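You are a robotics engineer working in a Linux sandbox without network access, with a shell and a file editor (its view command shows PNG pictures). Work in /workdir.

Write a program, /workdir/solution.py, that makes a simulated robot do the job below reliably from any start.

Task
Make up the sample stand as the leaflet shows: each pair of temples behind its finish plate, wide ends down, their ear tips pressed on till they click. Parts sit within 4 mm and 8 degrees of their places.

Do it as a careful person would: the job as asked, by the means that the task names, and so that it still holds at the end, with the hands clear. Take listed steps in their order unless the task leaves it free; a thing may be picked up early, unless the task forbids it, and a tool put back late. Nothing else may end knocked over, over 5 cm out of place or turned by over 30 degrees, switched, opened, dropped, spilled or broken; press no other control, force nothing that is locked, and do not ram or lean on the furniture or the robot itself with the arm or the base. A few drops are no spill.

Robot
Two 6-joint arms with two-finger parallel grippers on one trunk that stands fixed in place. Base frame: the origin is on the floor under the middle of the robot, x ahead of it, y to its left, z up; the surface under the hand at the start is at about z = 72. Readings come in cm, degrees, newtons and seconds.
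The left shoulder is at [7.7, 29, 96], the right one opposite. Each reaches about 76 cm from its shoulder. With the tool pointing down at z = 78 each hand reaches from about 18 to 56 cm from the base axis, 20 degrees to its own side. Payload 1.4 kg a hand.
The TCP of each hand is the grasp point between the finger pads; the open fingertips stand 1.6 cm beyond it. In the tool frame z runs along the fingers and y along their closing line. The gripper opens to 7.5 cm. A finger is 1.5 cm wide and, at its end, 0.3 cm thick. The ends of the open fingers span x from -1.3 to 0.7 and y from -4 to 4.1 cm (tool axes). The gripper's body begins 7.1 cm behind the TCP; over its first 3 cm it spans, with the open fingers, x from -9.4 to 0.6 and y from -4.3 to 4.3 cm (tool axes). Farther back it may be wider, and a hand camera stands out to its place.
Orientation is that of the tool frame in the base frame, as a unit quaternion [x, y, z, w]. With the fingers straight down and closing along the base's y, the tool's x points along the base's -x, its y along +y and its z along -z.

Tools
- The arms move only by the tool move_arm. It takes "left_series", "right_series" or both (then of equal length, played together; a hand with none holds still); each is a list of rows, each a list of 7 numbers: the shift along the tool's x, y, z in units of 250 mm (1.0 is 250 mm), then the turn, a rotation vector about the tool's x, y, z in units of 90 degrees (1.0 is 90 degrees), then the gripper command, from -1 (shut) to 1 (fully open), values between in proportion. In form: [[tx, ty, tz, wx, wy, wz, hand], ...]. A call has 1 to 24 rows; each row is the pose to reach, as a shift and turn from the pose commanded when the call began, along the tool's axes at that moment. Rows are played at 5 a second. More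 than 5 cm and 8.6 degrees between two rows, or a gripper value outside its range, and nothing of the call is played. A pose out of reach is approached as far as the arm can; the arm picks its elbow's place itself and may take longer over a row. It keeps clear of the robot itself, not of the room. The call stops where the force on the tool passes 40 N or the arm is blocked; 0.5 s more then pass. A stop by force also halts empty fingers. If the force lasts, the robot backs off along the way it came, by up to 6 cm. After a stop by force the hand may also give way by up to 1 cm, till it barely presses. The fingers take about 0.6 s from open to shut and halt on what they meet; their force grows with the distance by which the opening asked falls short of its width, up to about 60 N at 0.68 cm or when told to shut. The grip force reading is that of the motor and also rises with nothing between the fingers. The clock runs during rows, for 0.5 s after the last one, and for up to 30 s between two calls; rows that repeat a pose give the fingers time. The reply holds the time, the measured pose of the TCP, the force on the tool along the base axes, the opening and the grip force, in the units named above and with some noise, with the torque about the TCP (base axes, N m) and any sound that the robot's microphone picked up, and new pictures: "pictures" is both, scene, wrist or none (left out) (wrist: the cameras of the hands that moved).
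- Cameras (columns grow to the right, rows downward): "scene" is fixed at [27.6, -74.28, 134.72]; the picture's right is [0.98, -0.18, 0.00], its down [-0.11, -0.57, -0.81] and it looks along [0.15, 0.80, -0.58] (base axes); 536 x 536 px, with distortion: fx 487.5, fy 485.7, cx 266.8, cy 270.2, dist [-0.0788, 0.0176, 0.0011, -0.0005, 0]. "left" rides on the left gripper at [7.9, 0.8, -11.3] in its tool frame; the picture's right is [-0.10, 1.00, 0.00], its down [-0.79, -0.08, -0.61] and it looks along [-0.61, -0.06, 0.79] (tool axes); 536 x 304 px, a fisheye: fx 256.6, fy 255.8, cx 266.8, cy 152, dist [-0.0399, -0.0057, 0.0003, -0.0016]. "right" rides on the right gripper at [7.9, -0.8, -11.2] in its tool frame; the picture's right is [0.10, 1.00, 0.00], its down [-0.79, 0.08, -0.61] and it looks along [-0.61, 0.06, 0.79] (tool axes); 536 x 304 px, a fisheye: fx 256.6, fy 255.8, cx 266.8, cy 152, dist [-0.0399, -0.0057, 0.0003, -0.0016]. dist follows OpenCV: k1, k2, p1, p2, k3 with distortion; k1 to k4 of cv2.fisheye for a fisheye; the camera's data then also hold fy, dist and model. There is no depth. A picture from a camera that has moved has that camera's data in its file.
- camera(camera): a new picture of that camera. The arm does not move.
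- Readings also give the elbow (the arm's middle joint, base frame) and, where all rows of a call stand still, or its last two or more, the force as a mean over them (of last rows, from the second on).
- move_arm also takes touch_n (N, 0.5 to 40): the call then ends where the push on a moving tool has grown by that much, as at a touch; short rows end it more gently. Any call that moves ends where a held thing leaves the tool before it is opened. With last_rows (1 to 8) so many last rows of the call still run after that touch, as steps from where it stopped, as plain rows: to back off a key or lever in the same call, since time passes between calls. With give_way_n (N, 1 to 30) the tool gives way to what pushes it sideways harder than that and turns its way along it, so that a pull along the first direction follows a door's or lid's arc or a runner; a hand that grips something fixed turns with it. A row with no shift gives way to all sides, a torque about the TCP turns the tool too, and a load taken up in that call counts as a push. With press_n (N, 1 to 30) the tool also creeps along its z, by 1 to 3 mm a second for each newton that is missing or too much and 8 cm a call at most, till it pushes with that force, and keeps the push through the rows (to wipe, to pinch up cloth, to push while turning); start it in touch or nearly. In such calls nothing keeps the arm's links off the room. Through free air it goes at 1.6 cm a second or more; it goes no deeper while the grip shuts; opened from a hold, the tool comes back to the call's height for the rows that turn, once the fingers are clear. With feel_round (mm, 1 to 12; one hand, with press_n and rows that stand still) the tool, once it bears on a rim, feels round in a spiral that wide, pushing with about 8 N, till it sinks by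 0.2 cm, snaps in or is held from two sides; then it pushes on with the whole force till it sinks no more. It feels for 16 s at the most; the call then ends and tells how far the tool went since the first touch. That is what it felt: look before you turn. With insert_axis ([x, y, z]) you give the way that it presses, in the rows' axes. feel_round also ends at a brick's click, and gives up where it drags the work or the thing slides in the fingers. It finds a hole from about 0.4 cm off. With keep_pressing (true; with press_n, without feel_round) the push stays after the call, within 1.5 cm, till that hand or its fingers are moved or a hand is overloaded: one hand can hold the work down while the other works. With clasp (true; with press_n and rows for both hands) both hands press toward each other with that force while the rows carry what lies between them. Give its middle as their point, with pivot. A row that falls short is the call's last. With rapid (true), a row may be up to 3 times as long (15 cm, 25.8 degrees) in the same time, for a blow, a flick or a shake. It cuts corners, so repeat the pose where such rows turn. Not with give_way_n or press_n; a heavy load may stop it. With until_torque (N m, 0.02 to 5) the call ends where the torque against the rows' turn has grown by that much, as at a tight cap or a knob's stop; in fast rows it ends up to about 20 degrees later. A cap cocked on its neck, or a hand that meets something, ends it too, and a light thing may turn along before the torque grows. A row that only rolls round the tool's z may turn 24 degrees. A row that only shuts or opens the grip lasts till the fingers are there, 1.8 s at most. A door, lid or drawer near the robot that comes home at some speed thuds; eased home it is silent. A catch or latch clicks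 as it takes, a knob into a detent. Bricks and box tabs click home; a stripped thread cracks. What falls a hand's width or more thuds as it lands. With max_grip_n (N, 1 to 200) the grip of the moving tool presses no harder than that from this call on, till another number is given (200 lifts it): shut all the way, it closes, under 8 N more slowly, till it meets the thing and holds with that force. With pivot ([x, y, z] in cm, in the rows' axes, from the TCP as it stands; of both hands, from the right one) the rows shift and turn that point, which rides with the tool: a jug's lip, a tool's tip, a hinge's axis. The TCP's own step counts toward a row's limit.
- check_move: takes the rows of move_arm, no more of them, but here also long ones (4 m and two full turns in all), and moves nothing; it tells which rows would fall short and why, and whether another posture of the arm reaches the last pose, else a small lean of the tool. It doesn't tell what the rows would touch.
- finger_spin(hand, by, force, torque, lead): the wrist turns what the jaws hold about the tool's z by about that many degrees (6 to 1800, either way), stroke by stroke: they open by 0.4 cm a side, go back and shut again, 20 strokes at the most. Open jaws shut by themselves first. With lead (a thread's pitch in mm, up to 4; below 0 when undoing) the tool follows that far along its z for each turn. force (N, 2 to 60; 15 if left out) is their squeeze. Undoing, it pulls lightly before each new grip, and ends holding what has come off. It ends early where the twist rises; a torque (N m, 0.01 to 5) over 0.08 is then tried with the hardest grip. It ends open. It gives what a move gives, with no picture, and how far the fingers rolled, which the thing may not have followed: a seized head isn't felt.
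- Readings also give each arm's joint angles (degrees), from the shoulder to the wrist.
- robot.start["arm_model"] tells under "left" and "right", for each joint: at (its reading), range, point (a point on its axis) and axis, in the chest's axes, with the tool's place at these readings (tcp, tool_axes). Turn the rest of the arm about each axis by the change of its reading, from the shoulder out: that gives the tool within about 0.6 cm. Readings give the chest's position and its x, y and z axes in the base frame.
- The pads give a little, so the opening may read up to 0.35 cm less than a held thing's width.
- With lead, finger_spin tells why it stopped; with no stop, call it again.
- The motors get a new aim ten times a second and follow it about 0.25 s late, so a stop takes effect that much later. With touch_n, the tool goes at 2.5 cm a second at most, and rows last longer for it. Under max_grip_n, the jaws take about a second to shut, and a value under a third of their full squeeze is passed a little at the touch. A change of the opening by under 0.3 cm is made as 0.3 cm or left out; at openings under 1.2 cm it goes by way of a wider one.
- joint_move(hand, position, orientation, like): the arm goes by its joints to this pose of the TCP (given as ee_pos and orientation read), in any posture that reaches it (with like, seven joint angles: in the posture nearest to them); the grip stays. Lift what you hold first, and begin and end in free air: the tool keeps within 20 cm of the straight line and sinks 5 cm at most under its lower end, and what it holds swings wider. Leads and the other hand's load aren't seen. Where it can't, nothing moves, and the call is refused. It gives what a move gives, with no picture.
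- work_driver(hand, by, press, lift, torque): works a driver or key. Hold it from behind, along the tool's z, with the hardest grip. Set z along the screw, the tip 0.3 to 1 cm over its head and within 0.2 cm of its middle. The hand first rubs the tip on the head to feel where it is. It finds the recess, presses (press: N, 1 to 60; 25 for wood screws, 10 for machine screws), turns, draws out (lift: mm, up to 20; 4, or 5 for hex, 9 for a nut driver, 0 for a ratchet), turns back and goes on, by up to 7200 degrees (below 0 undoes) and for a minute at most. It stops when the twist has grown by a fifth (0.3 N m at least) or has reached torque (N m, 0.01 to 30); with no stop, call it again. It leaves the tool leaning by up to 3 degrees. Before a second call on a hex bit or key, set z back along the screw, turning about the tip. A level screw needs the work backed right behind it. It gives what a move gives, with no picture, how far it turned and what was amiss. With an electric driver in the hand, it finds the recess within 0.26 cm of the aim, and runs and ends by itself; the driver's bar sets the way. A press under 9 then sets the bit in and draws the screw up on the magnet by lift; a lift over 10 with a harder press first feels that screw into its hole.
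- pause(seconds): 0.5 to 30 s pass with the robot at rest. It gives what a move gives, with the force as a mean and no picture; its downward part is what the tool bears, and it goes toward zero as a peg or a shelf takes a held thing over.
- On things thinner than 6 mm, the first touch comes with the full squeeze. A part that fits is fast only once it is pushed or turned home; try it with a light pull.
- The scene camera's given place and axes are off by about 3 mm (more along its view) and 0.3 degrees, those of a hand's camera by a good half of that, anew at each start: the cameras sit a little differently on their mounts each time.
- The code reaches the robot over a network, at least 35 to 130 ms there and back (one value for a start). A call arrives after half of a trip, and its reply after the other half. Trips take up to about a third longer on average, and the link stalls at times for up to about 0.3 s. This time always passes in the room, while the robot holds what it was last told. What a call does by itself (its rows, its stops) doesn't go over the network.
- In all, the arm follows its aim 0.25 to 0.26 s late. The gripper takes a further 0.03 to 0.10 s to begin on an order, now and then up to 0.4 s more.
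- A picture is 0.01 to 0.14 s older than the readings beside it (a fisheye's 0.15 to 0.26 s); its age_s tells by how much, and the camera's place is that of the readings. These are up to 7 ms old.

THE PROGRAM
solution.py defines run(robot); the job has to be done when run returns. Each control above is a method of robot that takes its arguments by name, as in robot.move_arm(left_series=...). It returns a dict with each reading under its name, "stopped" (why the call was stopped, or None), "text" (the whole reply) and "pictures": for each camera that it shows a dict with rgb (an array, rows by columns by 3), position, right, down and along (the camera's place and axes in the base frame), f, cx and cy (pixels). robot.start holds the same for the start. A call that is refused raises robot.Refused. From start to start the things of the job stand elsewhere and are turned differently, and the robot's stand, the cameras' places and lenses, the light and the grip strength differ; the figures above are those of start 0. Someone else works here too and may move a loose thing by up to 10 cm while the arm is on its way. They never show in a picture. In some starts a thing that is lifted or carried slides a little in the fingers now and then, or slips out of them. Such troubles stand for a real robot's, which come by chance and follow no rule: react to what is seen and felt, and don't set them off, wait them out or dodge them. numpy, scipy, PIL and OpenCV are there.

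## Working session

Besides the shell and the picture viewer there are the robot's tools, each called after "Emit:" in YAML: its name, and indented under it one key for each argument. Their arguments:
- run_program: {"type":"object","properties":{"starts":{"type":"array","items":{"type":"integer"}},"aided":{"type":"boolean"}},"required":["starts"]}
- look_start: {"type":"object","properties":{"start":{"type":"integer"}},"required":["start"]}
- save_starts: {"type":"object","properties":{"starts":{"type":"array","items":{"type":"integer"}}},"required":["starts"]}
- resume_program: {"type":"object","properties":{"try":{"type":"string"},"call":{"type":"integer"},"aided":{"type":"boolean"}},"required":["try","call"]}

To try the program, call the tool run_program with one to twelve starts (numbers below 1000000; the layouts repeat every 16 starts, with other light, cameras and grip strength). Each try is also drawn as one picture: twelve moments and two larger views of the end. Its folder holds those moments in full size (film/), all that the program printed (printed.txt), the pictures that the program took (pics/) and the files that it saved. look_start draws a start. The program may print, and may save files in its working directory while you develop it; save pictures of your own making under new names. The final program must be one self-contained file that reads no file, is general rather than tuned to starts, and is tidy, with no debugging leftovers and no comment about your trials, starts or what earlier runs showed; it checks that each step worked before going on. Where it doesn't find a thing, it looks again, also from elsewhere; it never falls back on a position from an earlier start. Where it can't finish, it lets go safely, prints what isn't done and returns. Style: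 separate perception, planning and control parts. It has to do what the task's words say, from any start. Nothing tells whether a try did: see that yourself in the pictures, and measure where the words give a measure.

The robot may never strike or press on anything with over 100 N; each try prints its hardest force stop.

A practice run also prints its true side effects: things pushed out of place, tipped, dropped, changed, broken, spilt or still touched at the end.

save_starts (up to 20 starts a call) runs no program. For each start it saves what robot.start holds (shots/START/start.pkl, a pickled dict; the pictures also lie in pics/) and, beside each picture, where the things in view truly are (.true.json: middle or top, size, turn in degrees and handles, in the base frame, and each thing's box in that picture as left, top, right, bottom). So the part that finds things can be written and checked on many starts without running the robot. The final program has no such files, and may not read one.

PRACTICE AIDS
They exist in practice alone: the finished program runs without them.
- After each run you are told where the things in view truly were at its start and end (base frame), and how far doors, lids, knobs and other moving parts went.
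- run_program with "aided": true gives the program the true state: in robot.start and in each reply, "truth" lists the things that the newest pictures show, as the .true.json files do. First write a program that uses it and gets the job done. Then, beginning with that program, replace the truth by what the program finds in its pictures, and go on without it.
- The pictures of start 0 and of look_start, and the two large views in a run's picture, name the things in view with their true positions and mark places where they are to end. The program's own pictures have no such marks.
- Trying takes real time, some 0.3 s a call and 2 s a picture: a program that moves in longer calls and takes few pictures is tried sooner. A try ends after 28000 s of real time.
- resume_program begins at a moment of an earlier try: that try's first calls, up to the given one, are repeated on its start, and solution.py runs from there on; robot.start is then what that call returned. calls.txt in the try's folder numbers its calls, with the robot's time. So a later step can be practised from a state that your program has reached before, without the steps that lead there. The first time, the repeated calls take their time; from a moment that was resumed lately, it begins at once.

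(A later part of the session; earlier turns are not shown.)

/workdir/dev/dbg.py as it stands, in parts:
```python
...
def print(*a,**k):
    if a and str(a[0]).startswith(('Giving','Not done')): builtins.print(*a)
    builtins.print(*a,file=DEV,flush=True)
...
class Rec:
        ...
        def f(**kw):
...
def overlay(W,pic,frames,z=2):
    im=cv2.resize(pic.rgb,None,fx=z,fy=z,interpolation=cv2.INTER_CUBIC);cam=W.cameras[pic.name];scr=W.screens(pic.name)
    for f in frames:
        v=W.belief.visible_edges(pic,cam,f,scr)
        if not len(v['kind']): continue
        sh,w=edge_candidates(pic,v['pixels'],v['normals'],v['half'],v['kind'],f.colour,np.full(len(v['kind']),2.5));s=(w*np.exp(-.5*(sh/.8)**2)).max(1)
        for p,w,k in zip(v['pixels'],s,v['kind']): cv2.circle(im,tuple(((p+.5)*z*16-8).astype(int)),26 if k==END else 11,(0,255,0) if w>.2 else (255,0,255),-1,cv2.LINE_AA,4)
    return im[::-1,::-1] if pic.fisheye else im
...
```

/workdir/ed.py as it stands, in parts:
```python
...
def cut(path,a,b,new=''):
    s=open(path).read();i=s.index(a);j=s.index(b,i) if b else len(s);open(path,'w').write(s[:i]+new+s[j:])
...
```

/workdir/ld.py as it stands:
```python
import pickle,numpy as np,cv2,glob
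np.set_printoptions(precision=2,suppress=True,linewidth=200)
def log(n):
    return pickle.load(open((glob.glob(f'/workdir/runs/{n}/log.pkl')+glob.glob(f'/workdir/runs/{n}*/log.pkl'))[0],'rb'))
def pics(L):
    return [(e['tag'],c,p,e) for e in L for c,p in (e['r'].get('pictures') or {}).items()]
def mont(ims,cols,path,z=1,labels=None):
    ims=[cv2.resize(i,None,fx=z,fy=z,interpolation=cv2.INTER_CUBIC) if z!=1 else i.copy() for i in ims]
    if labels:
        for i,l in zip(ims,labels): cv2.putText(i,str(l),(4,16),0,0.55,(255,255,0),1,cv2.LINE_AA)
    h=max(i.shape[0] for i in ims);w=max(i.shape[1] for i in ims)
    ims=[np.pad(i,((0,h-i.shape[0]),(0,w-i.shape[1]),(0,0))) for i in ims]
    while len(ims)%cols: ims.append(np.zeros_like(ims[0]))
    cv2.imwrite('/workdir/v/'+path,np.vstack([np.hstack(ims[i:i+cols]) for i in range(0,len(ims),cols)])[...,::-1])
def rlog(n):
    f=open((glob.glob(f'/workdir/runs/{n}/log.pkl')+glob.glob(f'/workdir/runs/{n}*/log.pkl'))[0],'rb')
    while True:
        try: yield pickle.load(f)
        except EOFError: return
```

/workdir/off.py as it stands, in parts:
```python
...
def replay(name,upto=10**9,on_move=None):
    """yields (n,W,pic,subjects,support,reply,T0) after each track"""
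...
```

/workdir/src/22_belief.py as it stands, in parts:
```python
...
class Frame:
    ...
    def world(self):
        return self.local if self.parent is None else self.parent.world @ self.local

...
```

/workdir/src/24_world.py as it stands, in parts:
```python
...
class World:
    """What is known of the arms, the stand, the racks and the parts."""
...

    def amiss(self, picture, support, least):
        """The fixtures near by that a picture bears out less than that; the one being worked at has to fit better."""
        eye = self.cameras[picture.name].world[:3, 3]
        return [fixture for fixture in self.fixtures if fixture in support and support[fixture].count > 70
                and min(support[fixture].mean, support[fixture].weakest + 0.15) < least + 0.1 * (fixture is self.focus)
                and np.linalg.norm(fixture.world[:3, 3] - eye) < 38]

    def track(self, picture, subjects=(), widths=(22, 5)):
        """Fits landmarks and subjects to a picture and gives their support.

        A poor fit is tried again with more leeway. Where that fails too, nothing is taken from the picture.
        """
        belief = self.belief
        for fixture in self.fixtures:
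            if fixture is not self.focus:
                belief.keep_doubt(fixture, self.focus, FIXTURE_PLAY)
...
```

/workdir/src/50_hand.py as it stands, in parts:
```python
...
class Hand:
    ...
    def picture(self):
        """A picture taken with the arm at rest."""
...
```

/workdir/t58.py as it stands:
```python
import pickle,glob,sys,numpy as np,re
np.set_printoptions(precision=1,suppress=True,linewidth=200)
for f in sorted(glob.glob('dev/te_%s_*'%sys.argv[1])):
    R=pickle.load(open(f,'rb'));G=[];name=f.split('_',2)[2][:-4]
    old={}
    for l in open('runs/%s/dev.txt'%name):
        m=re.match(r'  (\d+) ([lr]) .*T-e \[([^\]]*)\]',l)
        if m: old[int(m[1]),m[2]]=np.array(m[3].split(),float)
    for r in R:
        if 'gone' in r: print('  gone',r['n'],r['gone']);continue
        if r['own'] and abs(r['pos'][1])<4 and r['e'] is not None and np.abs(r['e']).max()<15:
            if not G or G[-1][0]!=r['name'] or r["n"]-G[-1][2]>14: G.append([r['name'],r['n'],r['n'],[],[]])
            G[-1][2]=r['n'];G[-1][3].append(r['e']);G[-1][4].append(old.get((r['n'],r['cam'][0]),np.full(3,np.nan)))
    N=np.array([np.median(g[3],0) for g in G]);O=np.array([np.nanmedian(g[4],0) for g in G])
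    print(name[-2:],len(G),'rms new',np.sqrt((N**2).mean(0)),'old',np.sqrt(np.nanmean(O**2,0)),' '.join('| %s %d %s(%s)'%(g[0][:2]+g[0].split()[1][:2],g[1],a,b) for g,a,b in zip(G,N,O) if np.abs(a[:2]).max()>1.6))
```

```bash
cd /workdir && ls dev/te_a*; ps aux | grep python | head; cat off.py; cat ov.py; cat src/22_belief.py
```

```text
dev/te_a_032_start80.pkl
dev/te_a_032_start81.pkl
dev/te_a_032_start85.pkl
dev/te_a_032_start86.pkl
dev/te_a_032_start87.pkl
dev/te_a_032_start88.pkl
dev/te_a_032_start91.pkl
dev/te_a_032_start92.pkl
dev/te_a_032_start93.pkl
dev/te_a_032_start95.pkl
agent    10487  0.0  0.0   4320  2644 ?        S    07:05   0:00 grep python
"""offline replay of the filter events of a run"""
import os;os.environ['OMP_NUM_THREADS']='1';os.environ['OPENBLAS_NUM_THREADS']='1'
import glob,sys,pickle,time
from ld import *
for _f in sorted(glob.glob('/workdir/src/*.py'))+['/workdir/dev/layouts.py']: exec(compile(open(_f).read(),_f,'exec'))
_s=open('/workdir/dev/dbg.py').read();exec(_s[_s.index('def overlay'):_s.index('REC=None')])
def replay(name,upto=10**9,on_move=None):
    """yields (n,W,pic,subjects,support,reply,T0) after each track"""
    W=World();F=W.belief.frames;pic=None;pics={};used=False;last=None;n=-1;arms={}
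    class R: pass
    def dec(x):
        if x[0]=='F': return F[x[1]]
        if x[0]=='S':
            for s in W.seats:
                if s.frame is F[x[2]] and np.allclose(s.local[:2,3],x[3][:2]): return s
            return Seat(TIP,F[x[2]],x[3],x[4],x[5])
        return {'P':lambda:pic,'W':lambda:W,'B':lambda:W.belief,'L':lambda:[dec(y) for y in x[1]],'V':lambda:x[1]}[x[0]]()
    for e in rlog(name):
        if e['call']!='event':
            n+=1;last=e['r']
            if n>upto: return
            if n==0: R.start=last;arms={h:Arm(R,W,h) for h in SIDES}
            for h in SIDES:
                if h+'_series' in e['kw'] or e['kw'].get('hand')==h:
                    arms[h].take_in(last)
                    if on_move: on_move(n,h,W,e)
            continue
        for f,k in zip(W.fixtures,e['known']): f.known=k
        if e['name']=='track' and used and len(e['a'][1])==1: pic=pics[OTHER[pic.name]]
        for x in e['a']:
            if x[0]=='P' and len(x)>1: pic=pics[x[1]]
        a=[dec(x) for x in e['a']]
        if e['name']=='receive': pic=pics[a[1]]=W.receive(a[1],last['pictures'][a[1]]);used=False;continue
        used=used or e['name']=='track'
        fn=getattr(globals()[e['cls']],e['name']) if e['cls'] else globals()[e['name']]
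        T0=W.tools[pic.name].world if pic else None
        try: r=fn(*a,**e['k'])
        except Trouble as t: r=t
        if e['name']=='track': yield n,W,pic,(a[2] if len(a)>2 else []),r,last,T0
YAW={(53.5, 2.6): -84.98, (48.6, 8.2): -95.55, (52.0, -3.5): -102.88, (63.2, -2.8): -84.81, (48.1, 7.1): -47.25, (43.9, -3.6): -83.27, (50.3, 2.8): -81.79, (63.7, 2.1): -92.85}
def err(r,part,W):
    c=apply(part.world,[0,0,part.kind.length/2]);T=[t for t in r.get('truth',[]) if part.colour in t['name'] and part.kind.name in t['name']]
    S=[t for t in r.get('truth',[]) if t['name']=='sample stand']
    if not T or not S: return None
    S=S[0];true=pose(np.array(S['centre'])-1.9*Z,about(2,YAW.get(tuple(S['centre'][:2]),S['yaw'])))
    return min((apply(W.stand.world@inverse(true),t['centre'])-c for t in T),key=np.linalg.norm)
import sys,glob,cv2,numpy as np
from ld import mont
# ov.py run:n,n run:n ... -> v/a.png (central crops)
ims=[];lab=[];full='-f' in sys.argv
for a in sys.argv[1:]:
    if a[0]=='-': continue
    r,ns=a.split(':');d=(glob.glob('/workdir/runs/'+r)+glob.glob('/workdir/runs/'+r+'*'))[0]
    for n in ns.split(','):
        im=cv2.imread(d+'/o%04d.jpg'%int(n))[...,::-1]
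        ims.append(np.ascontiguousarray(im if full else im[60:,290:790]));lab.append(r[-7:]+':'+n)
mont(ims,2 if full else 3 if len(ims)!=4 else 4,'a.png',.75 if full else 1,lab)
# ======================================================================================
# Perception: where things are, and how sure that is
# ======================================================================================

def twists_at(place):
    """For a shift along and a turn about each axis of a pose: the shift of the base origin and the turn (radians)."""
    axes = place[:3, :3].T
    spins = np.radians(axes)
    return np.block([[axes, np.zeros((3, 3))], [np.cross(place[:3, 3], spins), spins]])


class Frame:
    """A pose relative to a parent, with six numbers in the belief for its error."""

    def __init__(self, belief, local, parent=None, shape=None, colour=None):
        self.local, self.parent, self.shape, self.colour = local, parent, shape, colour
        self.index = slice(6 * len(belief.frames), 6 * len(belief.frames) + 6)
        belief.frames.append(self)
        belief.covariance = np.pad(belief.covariance, (0, 6))

    @property
    def world(self):
        return self.local if self.parent is None else self.parent.world @ self.local

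    def correct(self, error):
        self.local = self.local @ pose(error[:3], turn(error[3:]))

    def twists(self):
        return twists_at(self.world)

    def lineage(self):
        return [self] + (self.parent.lineage() if self.parent else [])


class ToolFrame(Frame):
    """A hand's true pose: its reading, corrected by an offset at each joint."""

    def __init__(self, belief, side, base):
        super().__init__(belief, np.eye(4), base)
        self.side, self.offsets, self.joints, self.opening = side, np.zeros(6), np.zeros(6), 7.5

    def correct(self, error):
        self.offsets = self.offsets + error
        self.local = forward(self.side, self.joints + self.offsets)

    def twists(self):
        _, points, axes = chain(self.side, self.joints + self.offsets)
        spins = np.radians(axes)
        return np.hstack([np.cross(apply(self.parent.world, points), spins), spins])


class Support:
    """How well a picture bears out a frame's edges, from 0 to 1."""

    def __init__(self, view, votes):
        self.count, self.mean = len(votes), votes.mean()
        groups = [votes[view["lengthwise"] == way] for way in (True, False)]
        self.weakest = min([group.mean() for group in groups if len(group) >= 20], default=self.mean)


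def backing(support):
    """How many edges bear out a fit."""
    return sum(each.mean * each.count for each in support.values())


class Belief:
    """All frames and the covariance of their errors, improved by fitting edges in pictures."""

    def __init__(self):
        self.frames = []
        self.covariance = np.zeros((0, 0))
        self.random = np.random.default_rng(0)

    def doubt(self, frame, spread):
        self.covariance[frame.index, frame.index] += np.diag(np.square(spread))

    def doubt_about(self, frame, place, spread):
        """Allows for shifts along and turns about the axes of another pose."""
        model = np.linalg.solve(twists_at(frame.world).T, twists_at(place).T) * spread
        self.covariance[frame.index, frame.index] += model @ model.T

    def keep_doubt(self, frame, reference, spread):
        """Lets a frame's place against another one be no surer than this."""
        model = np.linalg.solve(frame.twists().T, self.relative_twists(frame, reference).T)
        self.doubt(frame, np.sqrt(np.maximum(np.square(spread) - np.diag(model @ self.covariance @ model.T), 0)))

    def forget(self, frame, spread):
        self.covariance[frame.index, :] = self.covariance[:, frame.index] = 0
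        self.doubt(frame, spread)

    def correct(self, error):
        for frame in self.frames:
            frame.correct(error[frame.index])

    def snapshot(self):
        return self.covariance.copy(), [dict(vars(frame)) for frame in self.frames]

    def restore(self, snapshot):
        self.covariance = snapshot[0].copy()
        for frame, state in zip(self.frames, snapshot[1]):
            vars(frame).update(state)

    def relative_twists(self, frame, reference):
        """How every error moves a frame against another one."""
        twists = np.zeros((len(self.covariance), 6))
        for sign, start in ((1, frame), (-1, reference)):
            for link in start.lineage() if start else []:
                twists[link.index] += sign * link.twists()
        return twists

    def sensitivity(self, frame, reference, points, directions):
        """How every error moves points of a frame along directions, against the reference."""
        return np.hstack([directions, np.cross(points, directions)]) @ self.relative_twists(frame, reference).T

    def observe(self, model, gaps, noise):
        """Takes in plain measurements: model @ error = gaps."""
        shared = self.covariance @ model.T
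        gain = shared @ np.linalg.inv(model @ shared + np.diag(np.broadcast_to(noise, len(gaps)) ** 2))
        self.covariance -= gain @ shared.T
        self.correct(gain @ gaps)

    def reparent(self, frame, parent):
        """Keeps a frame where it is, but has it ride on another one from now on."""
        change = np.eye(len(self.covariance))
        change[frame.index] = np.linalg.solve(frame.twists().T, self.relative_twists(frame, parent).T)
        self.covariance = change @ self.covariance @ change.T
        frame.local, frame.parent = inverse(parent.world) @ frame.world, parent

    def visible_edges(self, picture, camera, frame, screens):
        """A frame's edges in view: their pixels, normals, half widths, kinds and sensitivities."""
        eye, world = camera.world, frame.world
        edges = frame.shape.edges(apply(inverse(world), eye[:3, 3]))
        points = apply(world, edges["point"])
        shown = picture.inside(picture.project(apply(inverse(eye), points)), 5)
        for owner, place, solids, margin in screens:
            if shown.any() and not (owner is frame and isinstance(frame.shape, Rod)):
                local = apply(inverse(place), np.vstack([eye[:3, 3], points[shown]]))
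                near = -0.02 if owner in (frame, frame.parent) else margin
                shown[shown] = ~np.any([solid.hides(local[0], local[1:], near) for solid in solids], 0)
        edges, points = edges[shown], points[shown]
        nudged = picture.project(apply(inverse(eye), points + 0.01 * np.vstack([np.zeros(3), np.eye(3)])[:, None]))
        pixels, slopes = nudged[0], np.moveaxis(nudged[1:] - nudged[0], 0, 2) / 0.01
        along, outward = (np.einsum("nij,nj->ni", slopes, edges[key] @ world[:3, :3].T) for key in ("along", "outward"))
        normals = unit(along[:, ::-1] * (1, -1))
        across = (normals * outward).sum(1)
        normals *= np.where(across < 0, -1, 1)[:, None]
        half = edges["half"] * np.where(edges["kind"] == END, np.linalg.norm(along, axis=1), np.abs(across))
        model = self.sensitivity(frame, camera, points, np.einsum("ni,nij->nj", normals, slopes))
        density = np.clip(np.linalg.norm(along, axis=1) * 0.3 / 4, 0.02, 1)
        noise = np.where(edges["kind"] >= END, 0.45, 0.9 / np.sqrt(density))
        return dict(pixels=pixels, normals=normals, half=half, kind=edges["kind"], model=model, noise=noise,
                    lengthwise=np.abs(edges["along"][:, 0]) > 0.7)

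    def match(self, picture, camera, frames, screens, widest):
        """One round of edge search. Gives the error found, what it takes off the covariance, and the support."""
        views = [(frame, self.visible_edges(picture, camera, frame, screens)) for frame in frames]
        views = [(frame, view) for frame, view in views if len(view["kind"]) >= 4 or DASH in view["kind"]]
        if not views:
            return 0 * self.covariance[0], 0, {}
        values, vectors = np.linalg.eigh(self.covariance)
        root = vectors * np.sqrt(np.maximum(values, 0))
        found = []
        for frame, view in views:
            reach = np.clip(2 + 3.5 * np.linalg.norm(view["model"] @ root, axis=1), 2.5, widest)
            search = dash_candidates if isinstance(frame.shape, Dashes) else edge_candidates
            found.append(search(picture, view["pixels"], view["normals"], view["half"], view["kind"], frame.colour, reach))
        model, noise = (np.concatenate([view[key] for _, view in views]) for key in ("model", "noise"))
        shifts, worth = (np.vstack(column) for column in zip(*found))
        model = model @ root
        values, vectors = np.linalg.eigh(model.T @ model)
        basis = vectors[:, values > min(0.02, values[-1] / 2)][:, -24:]
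        model, root = model @ basis, root @ basis
        z, weight, support = best_shift(model, shifts, worth, noise, self.random)
        identity = np.eye(len(z))
        gained = root @ (identity - np.linalg.inv(identity + (model.T * weight) @ model)) @ root.T
        parts = np.split(support, np.cumsum([len(view["kind"]) for _, view in views])[:-1])
        return root @ z, gained, {frame: Support(view, part) for (frame, view), part in zip(views, parts)}
```

```bash
cd /workdir && cat > t61.py <<'E'
"""overlay where the offline replay says Gone: t61.py RUN n"""
from off import *
name,N=sys.argv[1],int(sys.argv[2]);ims=[];lab=[]
_am=World.amiss
def am(self,pic,sup,least):
    r=_am(self,pic,sup,least)
    if least==0.15: am.last={str(f):(round(s.mean,2),round(s.weakest,2),s.count,round(np.linalg.norm(f.world[:3,3]-self.cameras[pic.name].world[:3,3]))) for f,s in sup.items() if isinstance(f,Fixture)}
    return r
World.amiss=am
for n,W,pic,subj,r,last,T0 in replay(name,N):
    if n>N-25: print(n,pic.name,str(W.focus),am.last,'' if isinstance(r,dict) else r)
    if not isinstance(r,dict) and len(ims)<2: ims.append(overlay(W,pic));lab.append(str(n))
mont(ims,1,'a.png',1,lab)
E
grep -n "def overlay" -A14 dev/dbg.py; timeout 550 python t61.py 032_start92 816
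```

```text
36:def overlay(W,pic,frames,z=2):
37-    im=cv2.resize(pic.rgb,None,fx=z,fy=z,interpolation=cv2.INTER_CUBIC);cam=W.cameras[pic.name];scr=W.screens(pic.name)
38-    for f in frames:
39-        v=W.belief.visible_edges(pic,cam,f,scr)
40-        if not len(v['kind']): continue
41-        sh,w=edge_candidates(pic,v['pixels'],v['normals'],v['half'],v['kind'],f.colour,np.full(len(v['kind']),2.5));s=(w*np.exp(-.5*(sh/.8)**2)).max(1)
42-        for p,w,k in zip(v['pixels'],s,v['kind']): cv2.circle(im,tuple(((p+.5)*z*16-8).astype(int)),26 if k==END else 11,(0,255,0) if w>.2 else (255,0,255),-1,cv2.LINE_AA,4)
43-    return im[::-1,::-1] if pic.fisheye else im
44-def true_of(r,part,W):
45-    if not isinstance(part,Part): return ''
46-    c=apply(part.world,[0,0,part.kind.length/2]);T=[t for t in r.get('truth',[]) if part.colour in t['name'] and part.kind.name in t['name']]
47-    if not T: return ''
48-    S=[t for t in r['truth'] if t['name']=='sample stand']
49-    if S: c=c+np.array(S[0]['centre'])-W.stand.world[:3,3]-1.9*Z
50-    t=min(T,key=lambda t:np.linalg.norm(c-t['centre']))
792 left stand {'stand': (np.float64(0.56), np.float64(0.54), 235, 40), 'ear tip rack': (np.float64(0.66), np.float64(0.51), 201, 52), 'plate rack': (np.float64(0.5), np.float64(0.46), 156, 56)} 
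792 right stand {'stand': (np.float64(0.62), np.float64(0.59), 153, 29), 'plate rack': (np.float64(0.55), np.float64(0.5), 38, 31)} 
796 left stand {'stand': (np.float64(0.58), np.float64(0.55), 234, 40), 'ear tip rack': (np.float64(0.65), np.float64(0.53), 201, 52), 'plate rack': (np.float64(0.48), np.float64(0.43), 157, 56)} 
796 right stand {'stand': (np.float64(0.62), np.float64(0.59), 148, 28), 'plate rack': (np.float64(0.62), np.float64(0.56), 38, 31)} 
799 left stand {'stand': (np.float64(0.57), np.float64(0.54), 234, 40), 'ear tip rack': (np.float64(0.64), np.float64(0.52), 201, 52), 'plate rack': (np.float64(0.48), np.float64(0.43), 155, 56)} 
799 right stand {'stand': (np.float64(0.58), np.float64(0.56), 173, 28), 'plate rack': (np.float64(0.62), np.float64(0.58), 47, 30)} 
807 right stand {'stand': (np.float64(0.63), np.float64(0.59), 145, 29), 'plate rack': (np.float64(0.66), np.float64(0.62), 37, 31)} 
810 right plate rack {'stand': (np.float64(0.59), np.float64(0.47), 96, 27), 'plate rack': (np.float64(0.28), np.float64(0.04), 62, 15)} 
812 right plate rack {'stand': (np.float64(0.57), np.float64(0.42), 92, 27), 'plate rack': (np.float64(0.38), np.float64(0.48), 44, 15)} 
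814 right plate rack {'stand': (np.float64(0.55), np.float64(0.35), 97, 27), 'ear tip rack': (np.float64(0.71), np.float64(0.71), 4, 6), 'plate rack': (np.float64(0.18), np.float64(0.12), 114, 14)} the plate rack is not where it wasTraceback (most recent call last):
  File "/workdir/t61.py", line 12, in <module>
    if not isinstance(r,dict) and len(ims)<2: ims.append(overlay(W,pic));lab.append(str(n))
                                                         ~~~~~~~^^^^^^^
TypeError: overlay() missing 1 required positional argument: 'frames'
```

```bash
cd /workdir && sed -i 's/overlay(W,pic))/np.ascontiguousarray(overlay(W,pic,W.landmarks())))/; s/round(s.mean,2),round(s.weakest,2)/round(float(s.mean),2),round(float(s.weakest),2)/; s/n>N-25/n>N-8/' t61.py && timeout 550 python t61.py 032_start92 816; grep -E "^  (80[7-9]|81[0-9]) " runs/032_start92/dev.txt | cut -c1-220
```

```text
810 right plate rack {'stand': (0.59, 0.47, 96, 27), 'plate rack': (0.28, 0.04, 62, 15)} 
812 right plate rack {'stand': (0.57, 0.42, 92, 27), 'plate rack': (0.38, 0.48, 44, 15)} 
814 right plate rack {'stand': (0.55, 0.35, 97, 27), 'ear tip rack': (0.71, 0.71, 4, 6), 'plate rack': (0.18, 0.12, 114, 14)} the plate rack is not where it was
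816 right plate rack {'stand': (0.58, 0.4, 93, 26), 'plate rack': (0.17, 0.09, 100, 14)} the plate rack is not where it was
  807 r sta 63,60/145 pla 64,60/37 | mv [ 0.2  0.2 -0.6] 76/13 61/15 
  810 r sta 58,48/95 pla 36,13/66 | mv [-1.2 -2.3 -0.1] 63/44 63/44 64/54 T-e [-0.6 -2.2  0.1] tilt 0(1) z 73.2
  812 r sta 56,44/91 pla 55,64/46 | mv [ 0.1 -0.7  0.1] 63/44 63/44 68/54 T-e [-0.6 -1.8  0.1] tilt 0(2) z 73.2
  814 r sta 52,36/97 ear 84,84/4 pla 45,31/114 | mv [-0.9 -1.1  0.3] 65/36 65/36 55/54 T-e [-0.7 -2.3  0.2] tilt 0(2) z 73.2
  816 r sta 54,39/94 pla 45,35/114 | mv [ 0.2 -0.  -0.3] 68/38 T-e [-0.8 -2.5  0.2] tilt 0(2) z 73.2
  819 r sta 59,51/91 pla 65,76/49 | mv [-0.  -0.3 -0.2] 78/66 T-e [-1.2 -1.9  0.2] tilt 1(1) z 75.5
```

View /workdir/v/a.png

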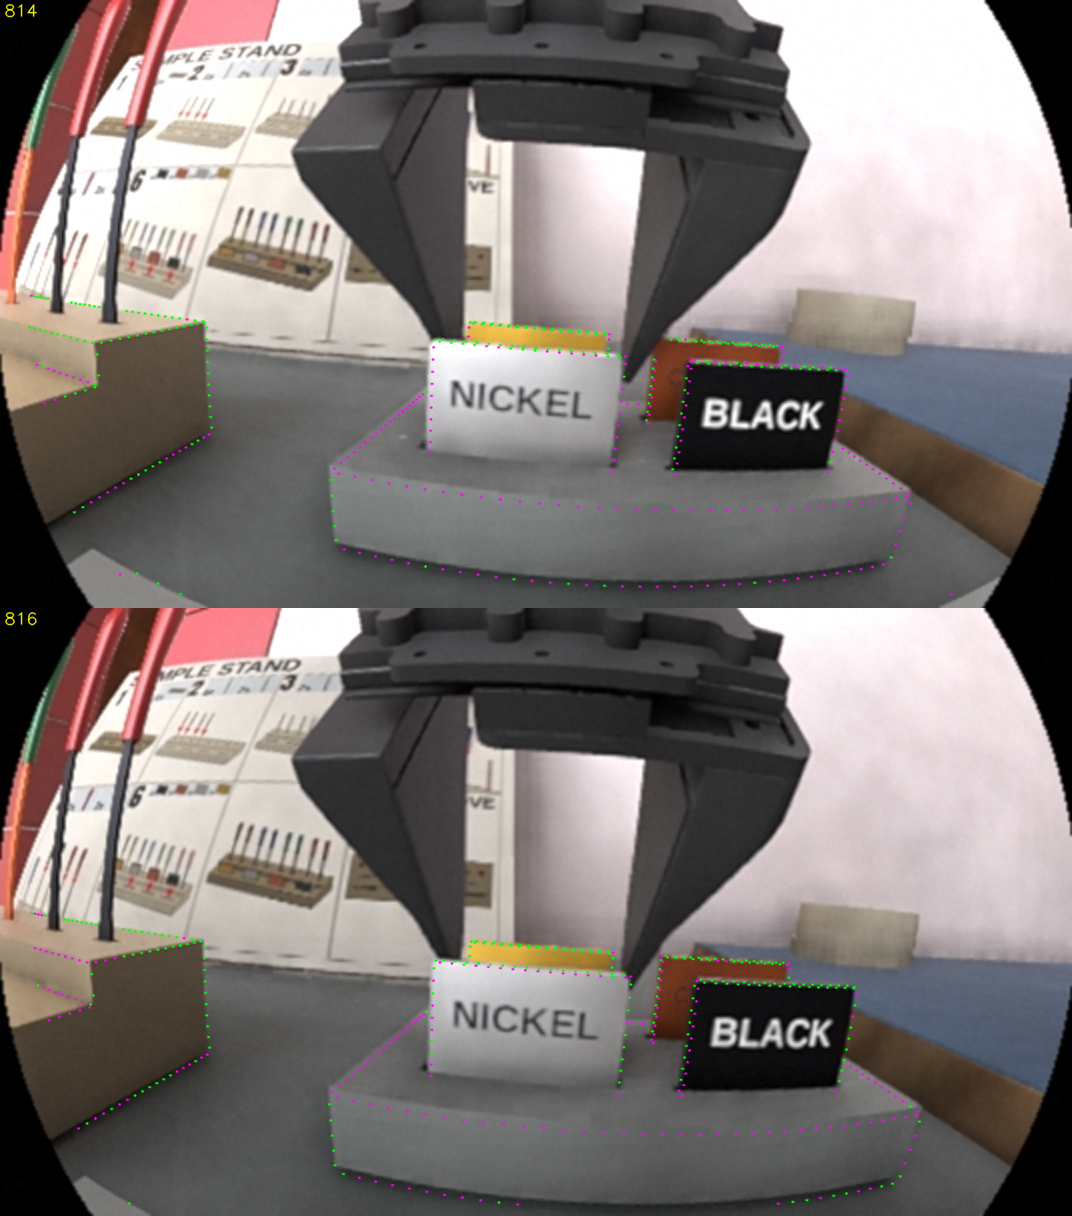

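```bash
cd /workdir && sed -n '/^def edge_candidates/,$p' src/20_vision.py; ls dev/te_a*89* dev/te_a*90*
```

```text
def edge_candidates(picture, pixels, normals, half, kind, colour, reach):
    """Searches along each normal. Gives the shifts (pixels) of the likeliest edges and their worth."""
    pad = 14
    shifts = np.arange(-np.ceil(reach.max()) - pad, np.ceil(reach.max()) + pad + 0.1, PROFILE_STEP)
    tangents = normals[:, ::-1] * (1, -1)
    line = pixels[:, None] + shifts[:, None] * normals[:, None]

    def beside(distance):
        return picture.rgb_at(line + (distance * tangents)[:, None])

    def moved(values, distance):
        steps = np.round(np.broadcast_to(distance, len(values)) / PROFILE_STEP).astype(int)
        index = np.clip(np.arange(len(shifts)) + steps[:, None], 0, len(shifts) - 1)
        return values[np.arange(len(values))[:, None], index]

    smear = np.where(kind == END, 0.3 * half, 1.2)[:, None]
    rgb = (beside(-smear) + beside(0 * smear) + beside(smear)) / 3
    profile = picture.colours_of(rgb)
    change = moved(profile, -1) - moved(profile, 1)
    strength = np.linalg.norm(change, axis=2)
    slope = np.linalg.norm((moved(rgb, -1) - moved(rgb, 1)) @ OPPONENTS, axis=2)  # logarithms would shift edges to the dark
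    alike = likeness(profile, colour)
    if (kind >= SHAFT).any():
        width = np.maximum(half, 1.2)
        rising, falling = -moved(change, -width), moved(change, width)
        closed = (unit(rising) * unit(falling)).sum(2)
        flanks = np.stack([profile - picture.colours_of(beside(way * (half + 2.5)[:, None])) for way in (1, -1)])
        ridge = np.linalg.norm(flanks, axis=3).min(0)
        within, beyond = (sum(moved(ridge, way * d) for d in (1.5, 3, 4.5)) / 3 for way in (-1, 1))
        shaft = (kind == SHAFT)[:, None]
        ground = (moved(rgb, -half - 2) + moved(rgb, half + 2)) / 2
        cover = np.clip(np.tanh(0.85 * half), 0.45, 1)[:, None, None]  # blur mixes a thin shaft with its ground
        unmixed = likeness(picture.colours_of(np.maximum(ground + (rgb - ground) / cover, 0).astype(np.float32)), colour)
        trust = np.where(shaft, np.maximum(alike, unmixed) * np.clip(1.2 + closed, 0.2, 1),
                         moved(alike, -2.5) * np.clip(1.3 - 1.3 * beyond / (within + 1e-3), 0, 1))
        strength, slope = (np.where(shaft, np.sqrt(moved(one, -width) * moved(one, width)), one) for one in (strength, slope))
    else:
        trust = np.maximum(moved(alike, -2), moved(alike, -1.5))
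        if colour == "grey":
            differs = np.where(change[..., 0] > 0, 1, 0.5) * (0.3 + 0.7 * moved(alike, 2))
        else:
            differs = np.where(moved(alike, 2.5) <= trust, 1, 0.4)
        trust = trust * np.where((kind == OUTLINE)[:, None], differs, 0.7)
    before, after = moved(slope, -PROFILE_STEP), moved(slope, PROFILE_STEP)
    peak = (slope >= before) & (slope > after) & (np.abs(shifts) <= reach[:, None])
    worth = peak * trust * strength ** 2 / (strength ** 2 + 0.06 ** 2)
    exact = shifts + PROFILE_STEP * np.clip((before - after) / (2 * (before - 2 * slope + after) - 1e-9), -1, 1)
    best = np.argsort(-worth, axis=1)[:, :CANDIDATES]
    return np.take_along_axis(exact, best, 1), np.take_along_axis(worth, best, 1)


def dash_candidates(picture, pixels, normals, half, kind, colour, reach):
    """Searches around each dark dash. Gives the same as edge_candidates."""
    shifts, worth = np.zeros((2, len(pixels), CANDIDATES))
    for first in range(0, len(pixels), 2):
        pair = slice(first, first + 2)
        length = int(half[first + 1] / PROFILE_STEP) + 1
        sizes = (reach[pair] / PROFILE_STEP).astype(int)
        steps = np.meshgrid(*(np.arange(-size, size + 1) for size in sizes + (6, length + 6)), indexing="ij")
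        grid = PROFILE_STEP * np.stack(steps, -1)
        light = picture.at(pixels[first] + grid @ normals[pair])[..., 0]
        dark = np.minimum(light[:-12], light[12:]) - light[6:-6]
        inner, outer = (cv2.blur(dark, (width, 1)) for width in (2 * length + 1, 5))
        beyond = np.maximum(np.roll(outer, length + 4, 1), np.roll(outer, -length - 4, 1))
        response = (inner - np.maximum(beyond, 0))[:, length + 6:-length - 6]
        peaks = np.maximum(response, 0) * (response == cv2.dilate(response, np.ones((5, 5))))
        best = np.argsort(-peaks, axis=None)[:CANDIDATES]
        shifts[pair] = grid[6:-6, length + 6:-length - 6].reshape(-1, 2)[best].T
        worth[pair] = peaks.flat[best] ** 2 / (peaks.flat[best] ** 2 + 0.04 ** 2)
    return shifts, worth


def best_shift(model, shifts, worth, noise, random):
    """Finds z, a priori standard normal, for which model @ z meets the most candidates.

    Gives z and the weight that each edge has in it.
    """
    def votes(z, blur):
        gaps = shifts - (z @ model.T)[..., None]
        return worth * np.exp(-0.5 * (gaps / blur) ** 2)

    def score(z, blur):
        return (votes(z, blur).max(-1) / noise ** 2).sum(-1) - 0.5 * (z ** 2).sum(-1)

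    size = model.shape[1]
    spread = np.sqrt((model ** 2).sum(1).mean())
    blurs = np.geomspace(max(0.3 * spread, 1.2), 0.6, 7)
    starts = np.zeros((1, size))
    if spread > 1:
        trials = 1.3 * random.standard_normal((int(min(1500, 150 * spread)), size))
        scores = np.concatenate([score(batch, blurs[0]) for batch in np.array_split(trials, 10)])
        starts = np.vstack([starts, trials[np.argsort(-scores)[:12]]])
    z = starts
    for blur in np.repeat(blurs, 2):
        vote = votes(z, blur)
        total = vote.sum(-1) + 1e-12
        weight = total / (total + 0.25) / noise ** 2 / max(1, blur) ** 2
        aim = (vote * shifts).sum(-1) / total
        normal = np.eye(size) + (model.T * weight[:, None]) @ model
        z = np.linalg.solve(normal, ((weight * aim) @ model)[..., None])[..., 0]
    best = np.argmax(score(z, 0.8))
    return z[best], weight[best], votes(z[best], 0.8).max(-1)

dev/te_a_032_start89.pkl
dev/te_a_032_start90.pkl
```

```bash
cd /workdir && cat > /tmp/e.py <<'E'
from ed import *
cut(W,'    def amiss(self','    def track(self','''    def amiss(self, picture, support, least):
        """The fixtures near by that a picture bears out less than that; the one being worked at has to fit better."""
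        eye, poor = self.cameras[picture.name].world[:3, 3], []
        for fixture in self.fixtures:
            distance = np.linalg.norm(fixture.world[:3, 3] - eye)
            if fixture in support and support[fixture].count > 70 and distance < 38:
                fit = min(support[fixture].mean, support[fixture].weakest + 0.15)
                contents = [support[part].mean for part in self.contents(fixture) if part in support]
                if distance < 20 and contents:  # from so close, a rack's grey edges are too soft to tell
                    fit = max(fit, np.mean(contents))
                if fit < least + 0.1 * (fixture is self.focus):
                    poor.append(fixture)
        return poor

''')
E
cat ed.py; PYTHONPATH=. python /tmp/e.py; sed -n '/def amiss/,/def track/p' src/24_world.py; (timeout 500 python t61.py 032_start85 1066 > /tmp/85.txt &  timeout 500 python t61.py 032_start88 979 > /tmp/88.txt; wait); cat /tmp/85.txt /tmp/88.txt; python t58.py a 2>/dev/null | grep -E "^(89|90)"
```

```text
def sub(path,a,b):
    s=open(path).read();assert s.count(a)==1,(path,s.count(a),a);open(path,'w').write(s.replace(a,b))
def cut(path,a,b,new=''):
    s=open(path).read();i=s.index(a);j=s.index(b,i) if b else len(s);open(path,'w').write(s[:i]+new+s[j:])
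G,V,B,W,S,P,C,H,J=['src/%s.py'%n for n in '10_geometry 20_vision 22_belief 24_world 26_search 30_planning 40_control 50_hand 60_job'.split()]
D='dev/dbg.py'
    def amiss(self, picture, support, least):
        """The fixtures near by that a picture bears out less than that; the one being worked at has to fit better."""
        eye, poor = self.cameras[picture.name].world[:3, 3], []
        for fixture in self.fixtures:
            distance = np.linalg.norm(fixture.world[:3, 3] - eye)
            if fixture in support and support[fixture].count > 70 and distance < 38:
                fit = min(support[fixture].mean, support[fixture].weakest + 0.15)
                contents = [support[part].mean for part in self.contents(fixture) if part in support]
                if distance < 20 and contents:  # from so close, a rack's grey edges are too soft to tell
                    fit = max(fit, np.mean(contents))
                if fit < least + 0.1 * (fixture is self.focus):
                    poor.append(fixture)
        return poor

    def track(self, picture, subjects=(), widths=(22, 5)):
1061 right plate rack {'stand': (0.51, 0.44, 136, 21), 'plate rack': (0.4, 0.13, 120, 18)} 
1063 right plate rack {'stand': (0.52, 0.5, 137, 21), 'plate rack': (0.38, 0.12, 120, 17)} 
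1066 right plate rack {'stand': (0.47, 0.45, 163, 21), 'plate rack': (0.36, 0.1, 120, 17)} 
973 right plate rack {'stand': (0.58, 0.57, 417, 32), 'plate rack': (0.12, 0.02, 76, 14)} 
977 right plate rack {'stand': (0.57, 0.56, 419, 32), 'plate rack': (0.18, 0.04, 64, 14)} 
979 right plate rack {'stand': (0.55, 0.54, 425, 32), 'plate rack': (0.33, 0.05, 114, 14)} 
89 0 rms new nan old nan 
90 16 rms new [0.6 0.7 0.8] old [0.5 1.  0.7] Traceback (most recent call last):
  File "/workdir/t61.py", line 13, in <module>
    mont(ims,1,'a.png',1,lab)
    ~~~~^^^^^^^^^^^^^^^^^^^^^
  File "/workdir/ld.py", line 11, in mont
    h=max(i.shape[0] for i in ims);w=max(i.shape[1] for i in ims)
ValueError: max() iterable argument is empty
Traceback (most recent call last):
  File "/workdir/t61.py", line 13, in <module>
    mont(ims,1,'a.png',1,lab)
    ~~~~^^^^^^^^^^^^^^^^^^^^^
  File "/workdir/ld.py", line 11, in mont
    h=max(i.shape[0] for i in ims);w=max(i.shape[1] for i in ims)
ValueError: max() iterable argument is empty
```

```bash
cd /workdir && cat src/26_search.py; cat dev/dbg.py | sed -n '50,200p'
```

```text
# ======================================================================================
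# Perception: searching the table
# ======================================================================================

CELL = 0.35
TABLE_GRID = np.stack(np.meshgrid(np.arange(12, 100, CELL), np.arange(-48, 54, CELL), [TABLE], indexing="ij"), -1)[:, :, 0]


class TopView:
    """A picture laid out over the table, at any height."""

    def __init__(self, world, picture, sought):
        self.world, self.picture = world, picture
        clear = np.ones(picture.rgb.shape[:2], np.uint8)
        back = inverse(world.cameras[picture.name].world)
        for owner, place, solids, _ in world.screens(picture.name):
            for solid in [] if owner is sought or owner in world.parts else solids:
                points = apply(back @ place, solid.filling)
                ahead = points[unit(points)[:, 2] > 0.3]
                if len(ahead):
                    cv2.fillConvexPoly(clear, cv2.convexHull(picture.project(ahead).astype(np.int32)), 0)
        self.clear = cv2.erode(clear, np.ones((3, 3)))

    def evidence(self, height, measure):
        """A measure of the colours seen at a height; not a number where they are hidden."""
        pixels = self.world.pixels(self.picture, TABLE_GRID + height * Z).astype(np.float32)
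        shown = self.picture.inside(pixels) & (cv2.remap(self.clear, pixels, None, cv2.INTER_NEAREST) > 0)
        return np.where(shown, measure(self.picture.at(pixels)), np.nan).astype(np.float32)

    def colour(self, height, name):
        return self.evidence(height, lambda colours: likeness(colours, name))


def patch(length, depth, y=0):
    """Points that fill a rectangle."""
    return np.reshape(np.stack(np.meshgrid(np.arange(-length / 2, length / 2 + 0.01, CELL / 2),
                                           y + np.arange(-depth / 2, depth / 2 + 0.01, CELL / 2)), -1), (-1, 2))


def border(length, depth, width):
    """Points around a rectangle."""
    points = patch(length + 2 * width, depth + 2 * width)
    return points[(np.abs(points) > (length / 2 + 0.2, depth / 2 + 0.2)).any(1)]


def stand_clues(view):
    """Clues are a map of evidence, points of the thing at which to take its mean, and a weight."""
    tan = np.minimum(view.colour(0.4, "tan"), view.colour(LOWER_TIER, "tan"))
    return [(np.nan_to_num(tan, nan=0.4), patch(*STAND_SIZE), 1), (np.nan_to_num(tan), border(*STAND_SIZE, 2), -1)]


def leaflet_clues(view):
    clues = []
    for height in (1.0, 7.0):
        white = np.nan_to_num(view.colour(height, "white"), nan=0.3)
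        clues += [(white, patch(41, 1.2, 0.58 * height), 0.5), (white, patch(46, 1, 0.58 * height)[[0, 4, -5, -1]], -0.15)]
    return clues + [(np.nan_to_num(view.colour(0, "grey")) - np.nan_to_num(view.colour(0, "white")), patch(42, 1.5, -1.3), 0.4)]


def rack_clues(view, kind, parts):
    length, depth, height = kind.rack_size
    light = np.nan_to_num(view.evidence(height, lambda c: np.clip(c[..., 0], -0.1, 0.3) / 0.3 * likeness(c, "grey")))
    clues = [(light, patch(length, depth), 0.4), (light, border(length, depth, 1.2), -0.4)]
    heights = np.linspace(height + 0.7, min(RACK_FLOOR + kind.length - 0.4, 8), 5)
    columns = []
    for name in set(kind.colours):
        column = np.mean([np.nan_to_num(view.colour(z, name)) for z in heights], 0)
        columns.append(cv2.dilate(column - cv2.blur(column, (9, 9)), np.ones((3, 3) if kind is TEMPLE else (1, 1))))
    footprint = patch(kind.width - 0.6, 0) if kind is PLATE else np.zeros((1, 2))
    if parts:
        clues.append((np.max(columns, 0), np.vstack([footprint + part.seat.local[:2, 3] for part in parts]),
                      1.5 * len(parts) / len(kind.holes)))
    return clues


def best_places(clues, headings, count):
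    """The likeliest poses on the table."""
    best, heading_of = np.full(TABLE_GRID.shape[:2], -np.inf), np.zeros(TABLE_GRID.shape[:2])
    for angle in headings:
        score = 0
        for evidence, points, weight in clues:
            cells = np.round(points @ about(2, angle)[:2, :2].T / CELL).astype(int)
            reach = np.abs(cells).max(0)
            kernel = np.zeros(2 * reach + 1, np.float32)
            np.add.at(kernel, tuple((cells + reach).T), weight / len(cells))
            score = score + cv2.filter2D(evidence, -1, kernel, borderType=cv2.BORDER_CONSTANT)
        heading_of[score > best] = angle
        best = np.maximum(best, score)
    places = []
    for _ in range(count):
        cell = np.unravel_index(np.argmax(best), best.shape)
        places.append(pose(TABLE_GRID[cell], about(2, heading_of[cell])))
        best[np.linalg.norm(TABLE_GRID - TABLE_GRID[cell], axis=2) < 1.8] = -np.inf
    return places


def candidates(world, picture, fixture):
    """Poses that a fixture may have, going by the colours in one picture."""
    view = TopView(world, picture, fixture)
    if fixture is world.leaflet:
        return best_places(leaflet_clues(view), range(-135, -44, 3), 2)
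    clues = stand_clues(view) if fixture is world.stand else rack_clues(view, fixture.kind, world.contents(fixture))
    sectors, count = (1, 1) if fixture is world.stand else (4, 2)
    places = [place for headings in np.split(np.arange(-180, 0, 3), sectors) for place in best_places(clues, headings, count)]
    if fixture is world.stand and not fixture.known:
        return places + [place @ HALF_TURN for place in places]
    if fixture.known:
        return [place if place[:3, 0] @ fixture.world[:3, 0] > 0 else place @ HALF_TURN for place in places]
    return places


def colour_fit(world, picture, part):
    """How well each of its kind's colours fits a part in its rack; None if it is hidden."""
    kind = part.kind
    heights = np.linspace(part.seat.depth + 0.35, min(part.seat.depth + 4, kind.length - 0.2), 12)
    spread = (-1.7, 0, 1.7) if kind is PLATE else (0,)
    points = apply(part.world, [(x, 0, z) for x in spread for z in heights])
    points = points[world.in_sight(picture, points, 0.12, [part, part.parent])]
    if len(points) < 4:
        return None
    colours = world.colours_at(picture, points)
    return {name: likeness(colours, name).mean() for name in kind.colours}


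def name_colours(world, picture, rack):
    """Deals out the colours among the parts in a rack so that they fit best. Tells whether that left no doubt."""
    parts = world.contents(rack)
    names = [part.colour for part in parts]
    fits = [colour_fit(world, picture, part) or dict.fromkeys(names, 0.1) for part in parts]
    table = np.reshape([[fit[name] for name in names] for fit in fits], (len(parts), len(parts)))
    for part, index in zip(parts, linear_sum_assignment(table, maximize=True)[1]):
        part.colour = names[index]
    doubtful = [fit[part.colour] < max(0.35, *fit.values()) for part, fit in zip(parts, fits)]
    return sum(doubtful) <= 1


def colour_agreement(world, picture, rack):
    """For each part in view in a rack, how well its colour fits."""
    fits = [(part, colour_fit(world, picture, part)) for part in world.contents(rack)]
    return [fit[part.colour] for part, fit in fits if fit]


def slot_darkness(world, picture):
    """How much darker the stand is at its plate slots than at the same places on the other tier."""
    shades = []
    for y, z in ((-ROW, LOWER_TIER), (ROW, UPPER_TIER)):
        points = apply(world.stand.world, [(x + step, y, z) for x in COLUMN.values() for step in (-0.7, 0, 0.7)])
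        points = points[world.in_sight(picture, points, 0.03, [world.stand])]
        across = [world.colours_at(picture, points + step * world.stand.world[:3, 1])[:, 0] for step in np.arange(-0.6, 0.7, 0.15)]
        shades.append(np.mean(np.max(across, 0) - np.min(across, 0)) if len(points) else 0)
    return shades[0] - shades[1]


def fit_from(world, picture, fixture, place):
    """Takes a fixture to be seen at about this pose and fits it. Gives its support."""
    belief, camera = world.belief, world.cameras[picture.name]
    if not fixture.found:
        fixture.local, fixture.found = place, True
        belief.forget(fixture, (8, 8, 0, 0, 0, 15))
    half = fixture.shape.solids[0].points[:, 0].max()
    ends = np.repeat([(-half, 0, 0), (half, 0, 0)], 2, 0)
    sight = unit(apply(place, ends[::2]) - camera.world[:3, 3])
    level = unit(np.cross(sight, Z))
    across = np.stack([level, np.cross(sight, level)], 1).reshape(4, 3)
    gaps = ((apply(place, ends) - apply(fixture.world, ends)) * across).sum(1)
    belief.observe(belief.sensitivity(fixture, camera, apply(fixture.world, ends), across), gaps, 0.3 + 0.07 * half)
    return world.fit(picture, [fixture], (30, 10, 3)).get(fixture)


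def conviction(world, picture, fixture, support):
    """How well a fitted fixture agrees with the picture; from 1 on it counts as found."""
    if fixture is world.leaflet:
        return min(support.mean / 0.6, support.count / 55)
    if np.linalg.norm((fixture.world - world.cameras[picture.name].world)[:3, 3]) > 58:
        return 0
    if fixture is world.stand:
        shown = support.mean > 0.5 and support.count > 200
        return shown * (support.mean / 0.5 if fixture.known else slot_darkness(world, picture) / 0.15)
    if not fixture.known:
        name_colours(world, picture, fixture)
    colours = np.mean(colour_agreement(world, picture, fixture) or [0 if world.contents(fixture) else 0.7])
    return (support.count > 100 and colours >= 0.6) * support.mean * colours / 0.33


def locate(world, picture, fixture):
    """Searches a picture for a fixture. Tells whether it was found."""
    belief = world.belief
    before = best = belief.snapshot()
    bar = 1
    for place in candidates(world, picture, fixture):
        support = fit_from(world, picture, fixture, place)
        score = conviction(world, picture, fixture, support) if support else 0
        if score > bar:
            best, bar = belief.snapshot(), score
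        belief.restore(before)
    belief.restore(best)
    return bar > 1
    t=min(T,key=lambda t:np.linalg.norm(c-t['centre']))
    return 'T-e %s tilt %s(%.0f) z %s'%((10*(np.array(t['centre'])-c)@W.stand.world[:3,:3]).round(1),t['tilt'],np.degrees(np.arccos(min(1,part.world[2,2]))),t['foot_top_z'][0])
REC=None
def wrap(cls,name,before=None,after=None):
    old=getattr(cls,name) if cls else globals()[name]
    def new(*a,**k):
        if before: before(*a,**k)
        r=old(*a,**k)
        if after: after(r,*a,**k)
        return r
    setattr(cls,name,new) if cls else globals().__setitem__(name,new)
def say(*a): print('[%d %.0fs]'%(REC.n,REC.clock),*a)
_track=World.track;_fit=World.fit
def fit(W,pic,frames,*a,**k):
    W.last=(list(frames),_fit(W,pic,frames,*a,**k));return W.last[1]
def track(W,pic,subjects=(),widths=(22,5)):
    T0=W.tools[pic.name].world
    try: return _track(W,pic,subjects,widths)
    finally:
        fr,sup=W.last;s=subjects[0] if subjects else None
        print('  %d %s'%(REC.n,pic.name[0]),' '.join('%s %d,%d/%d'%(f.name[:3],100*sup[f].mean,100*sup[f].weakest,sup[f].count) for f in W.fixtures if f in sup),'| mv',(10*(W.tools[pic.name].world-T0)[:3,3]).round(1),
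              ' '.join('%d/%d'%(100*sup[f].mean,sup[f].count) if f in sup else '-' for f in subjects[:3]),true_of(REC.last,s,W) if s else '')
        cv2.imwrite('o%04d.jpg'%REC.n,overlay(W,pic,fr)[...,::-1],[cv2.IMWRITE_JPEG_QUALITY,88])
World.fit=fit;World.track=track
wrap(None,'locate',after=lambda r,W,pic,f:say('locate',pic.name,f,r,np.r_[f.world[:2,3],heading(f.world)] if r else ''))
wrap(None,'colour_agreement',after=lambda r,W,pic,f:None)
wrap(Job,'inspect',after=lambda r,J,f:say('inspected',f,np.r_[f.world[:2,3],heading(f.world)],' '.join(p.colour for p in J.world.contents(f))))
wrap(Hand,'pick',lambda h,p,g:say('PICK',p,g),lambda r,h,p,g:say('picked w %.2f'%h.tool.opening,'off',p.local[:3,3]-inverse(g.tool)[:3,3],turn_of(p.local@g.tool)))
wrap(Fitting,'run',lambda f:say('PLACE',f.part,f.seat.fixture,f.seat.local[:3,3],f.seat.colour),lambda r,f:say('placed',turn_of((f.seat.frame if f.temple else f.part).local),'cpu %.0f'%time.process_time()))
wrap(Fitting,'hover',after=lambda r,f,o:print('   hover',o,'foot',f.foot))
wrap(Fitting,'dip',after=lambda r,f:print('   dip',r,'foot',f.foot))
wrap(Fitting,'push_home',after=lambda r,f:print('   home foot',f.foot))
wrap(Hand,'watch_from',after=lambda r,h,*s:r or say('NO VANTAGE',h.side))
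wrap(Arm,'press',lambda a,p,F:say('press',np.abs(np.array(F)).max(0)))
def truth_tip(W,temple):
    T=REC.last.get('truth',[]);S=[t for t in T if t['name']=='sample stand']
    if not S: return ''
    R=about(2,S[0]['yaw']);out=[]
    for t in T:
        p=(np.array(t['centre'])-S[0]['centre'])@R-temple.seat.local[:3,3]*(1,1,0)
        if abs(p[0])<1.2 and abs(p[1])<2: out.append('%s %s/%s'%(t['name'].split()[-1],(10*p[:2]).round(1),t['tilt'])+'y%d'%((t['yaw']-S[0]['yaw']+90)%180-90))
    return ' '.join(out)
wrap(Job,'look_over',after=lambda r,J,s:say('LEAN',J.world.part_in(s),np.array([10*sway(J.world.part_in(tip_seat(J.world.part_in(s))))]),truth_tip(J.world,J.world.part_in(s))))
CUR=[]
def _b(h,t,g): CUR[:]=[t];say('STRAIGHTEN',t,g.side,g.yaw,g.pitch,'roll %.0f'%np.degrees(np.arcsin(g.tool[2,1])))
def _a(r,h,t,g): CUR.clear();say('left',turn_of(t.parent.local),truth_tip(h.world,t.parent))
wrap(Hand,'straighten',_b,_a)
wrap(Arm,'set_opening',after=lambda r,a,o,*k:CUR and say('   jaws %.2f'%o,'w',REC.last[a.side+'_grip_width'],'off %.2f'%apply(inverse(a.tool.world),apply(upright_place(CUR[0]),(0,0,4.5)))[1],truth_tip(a.world,CUR[0].parent)))
DEPTH=[0]
def event(cls,name):
    old=getattr(cls,name) if cls else globals()[name]
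    def enc(x):
        if isinstance(x,Frame): return ('F',x.index.start//6)
        if isinstance(x,Seat): return ('S',x.kind.name,x.frame.index.start//6,x.local[:3,3],x.depth,x.colour)
        if isinstance(x,Picture): return ('P',x.name)
        if isinstance(x,dict): return ('P',)
        if isinstance(x,World): return ('W',)
        if isinstance(x,Belief): return ('B',)
        if isinstance(x,(tuple,list)): return ('L',[enc(y) for y in x])
        return ('V',x)
    def new(*a,**k):
        if not DEPTH[0] and WORLD:
            W=WORLD[0];pickle.dump(dict(call='event',cls=cls and cls.__name__,name=name,a=[enc(x) for x in a],k=k,n=REC.n,known=[f.known for f in W.fixtures],
                arms={h:(t.joints,t.opening) for h,t in W.tools.items()}),REC.out)
        DEPTH[0]+=1
        try: return old(*a,**k)
        finally: DEPTH[0]-=1
    setattr(cls,name,new) if cls else globals().__setitem__(name,new)
WORLD=[]
wrap(Job,'__init__',after=lambda r,J,robot:WORLD.append(J.world))
for n in ('receive','track','fit','calibrate_mount','loosen','take_into','settle_into','rest_on','stand_in','expect_changes_at'): event(World,n)
for n in ('doubt','doubt_about','reparent','forget'): event(Belief,n)
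for n in ('locate','name_colours'): event(None,n)
_pr=plates_reachable
def plates_reachable(W):
    DEPTH[0]+=1
    r=_pr(W);DEPTH[0]-=1;say('plates reachable',r,round(heading(W.stand.world)));return r
wrap(Hand,'slide_stand',lambda h,g,p:say('SLIDE STAND',h.side,g[:3,3],heading(p[0]),heading(p[-1])))
#MODE
_run=run
def run(robot):
    global REC,DEV
    DEV=open('dev.txt','w');REC=Rec(robot)
    try: _run(REC)
    except Exception: traceback.print_exc(file=__import__('sys').stdout);raise
    finally: say('END cpu %.0f'%time.process_time())
```

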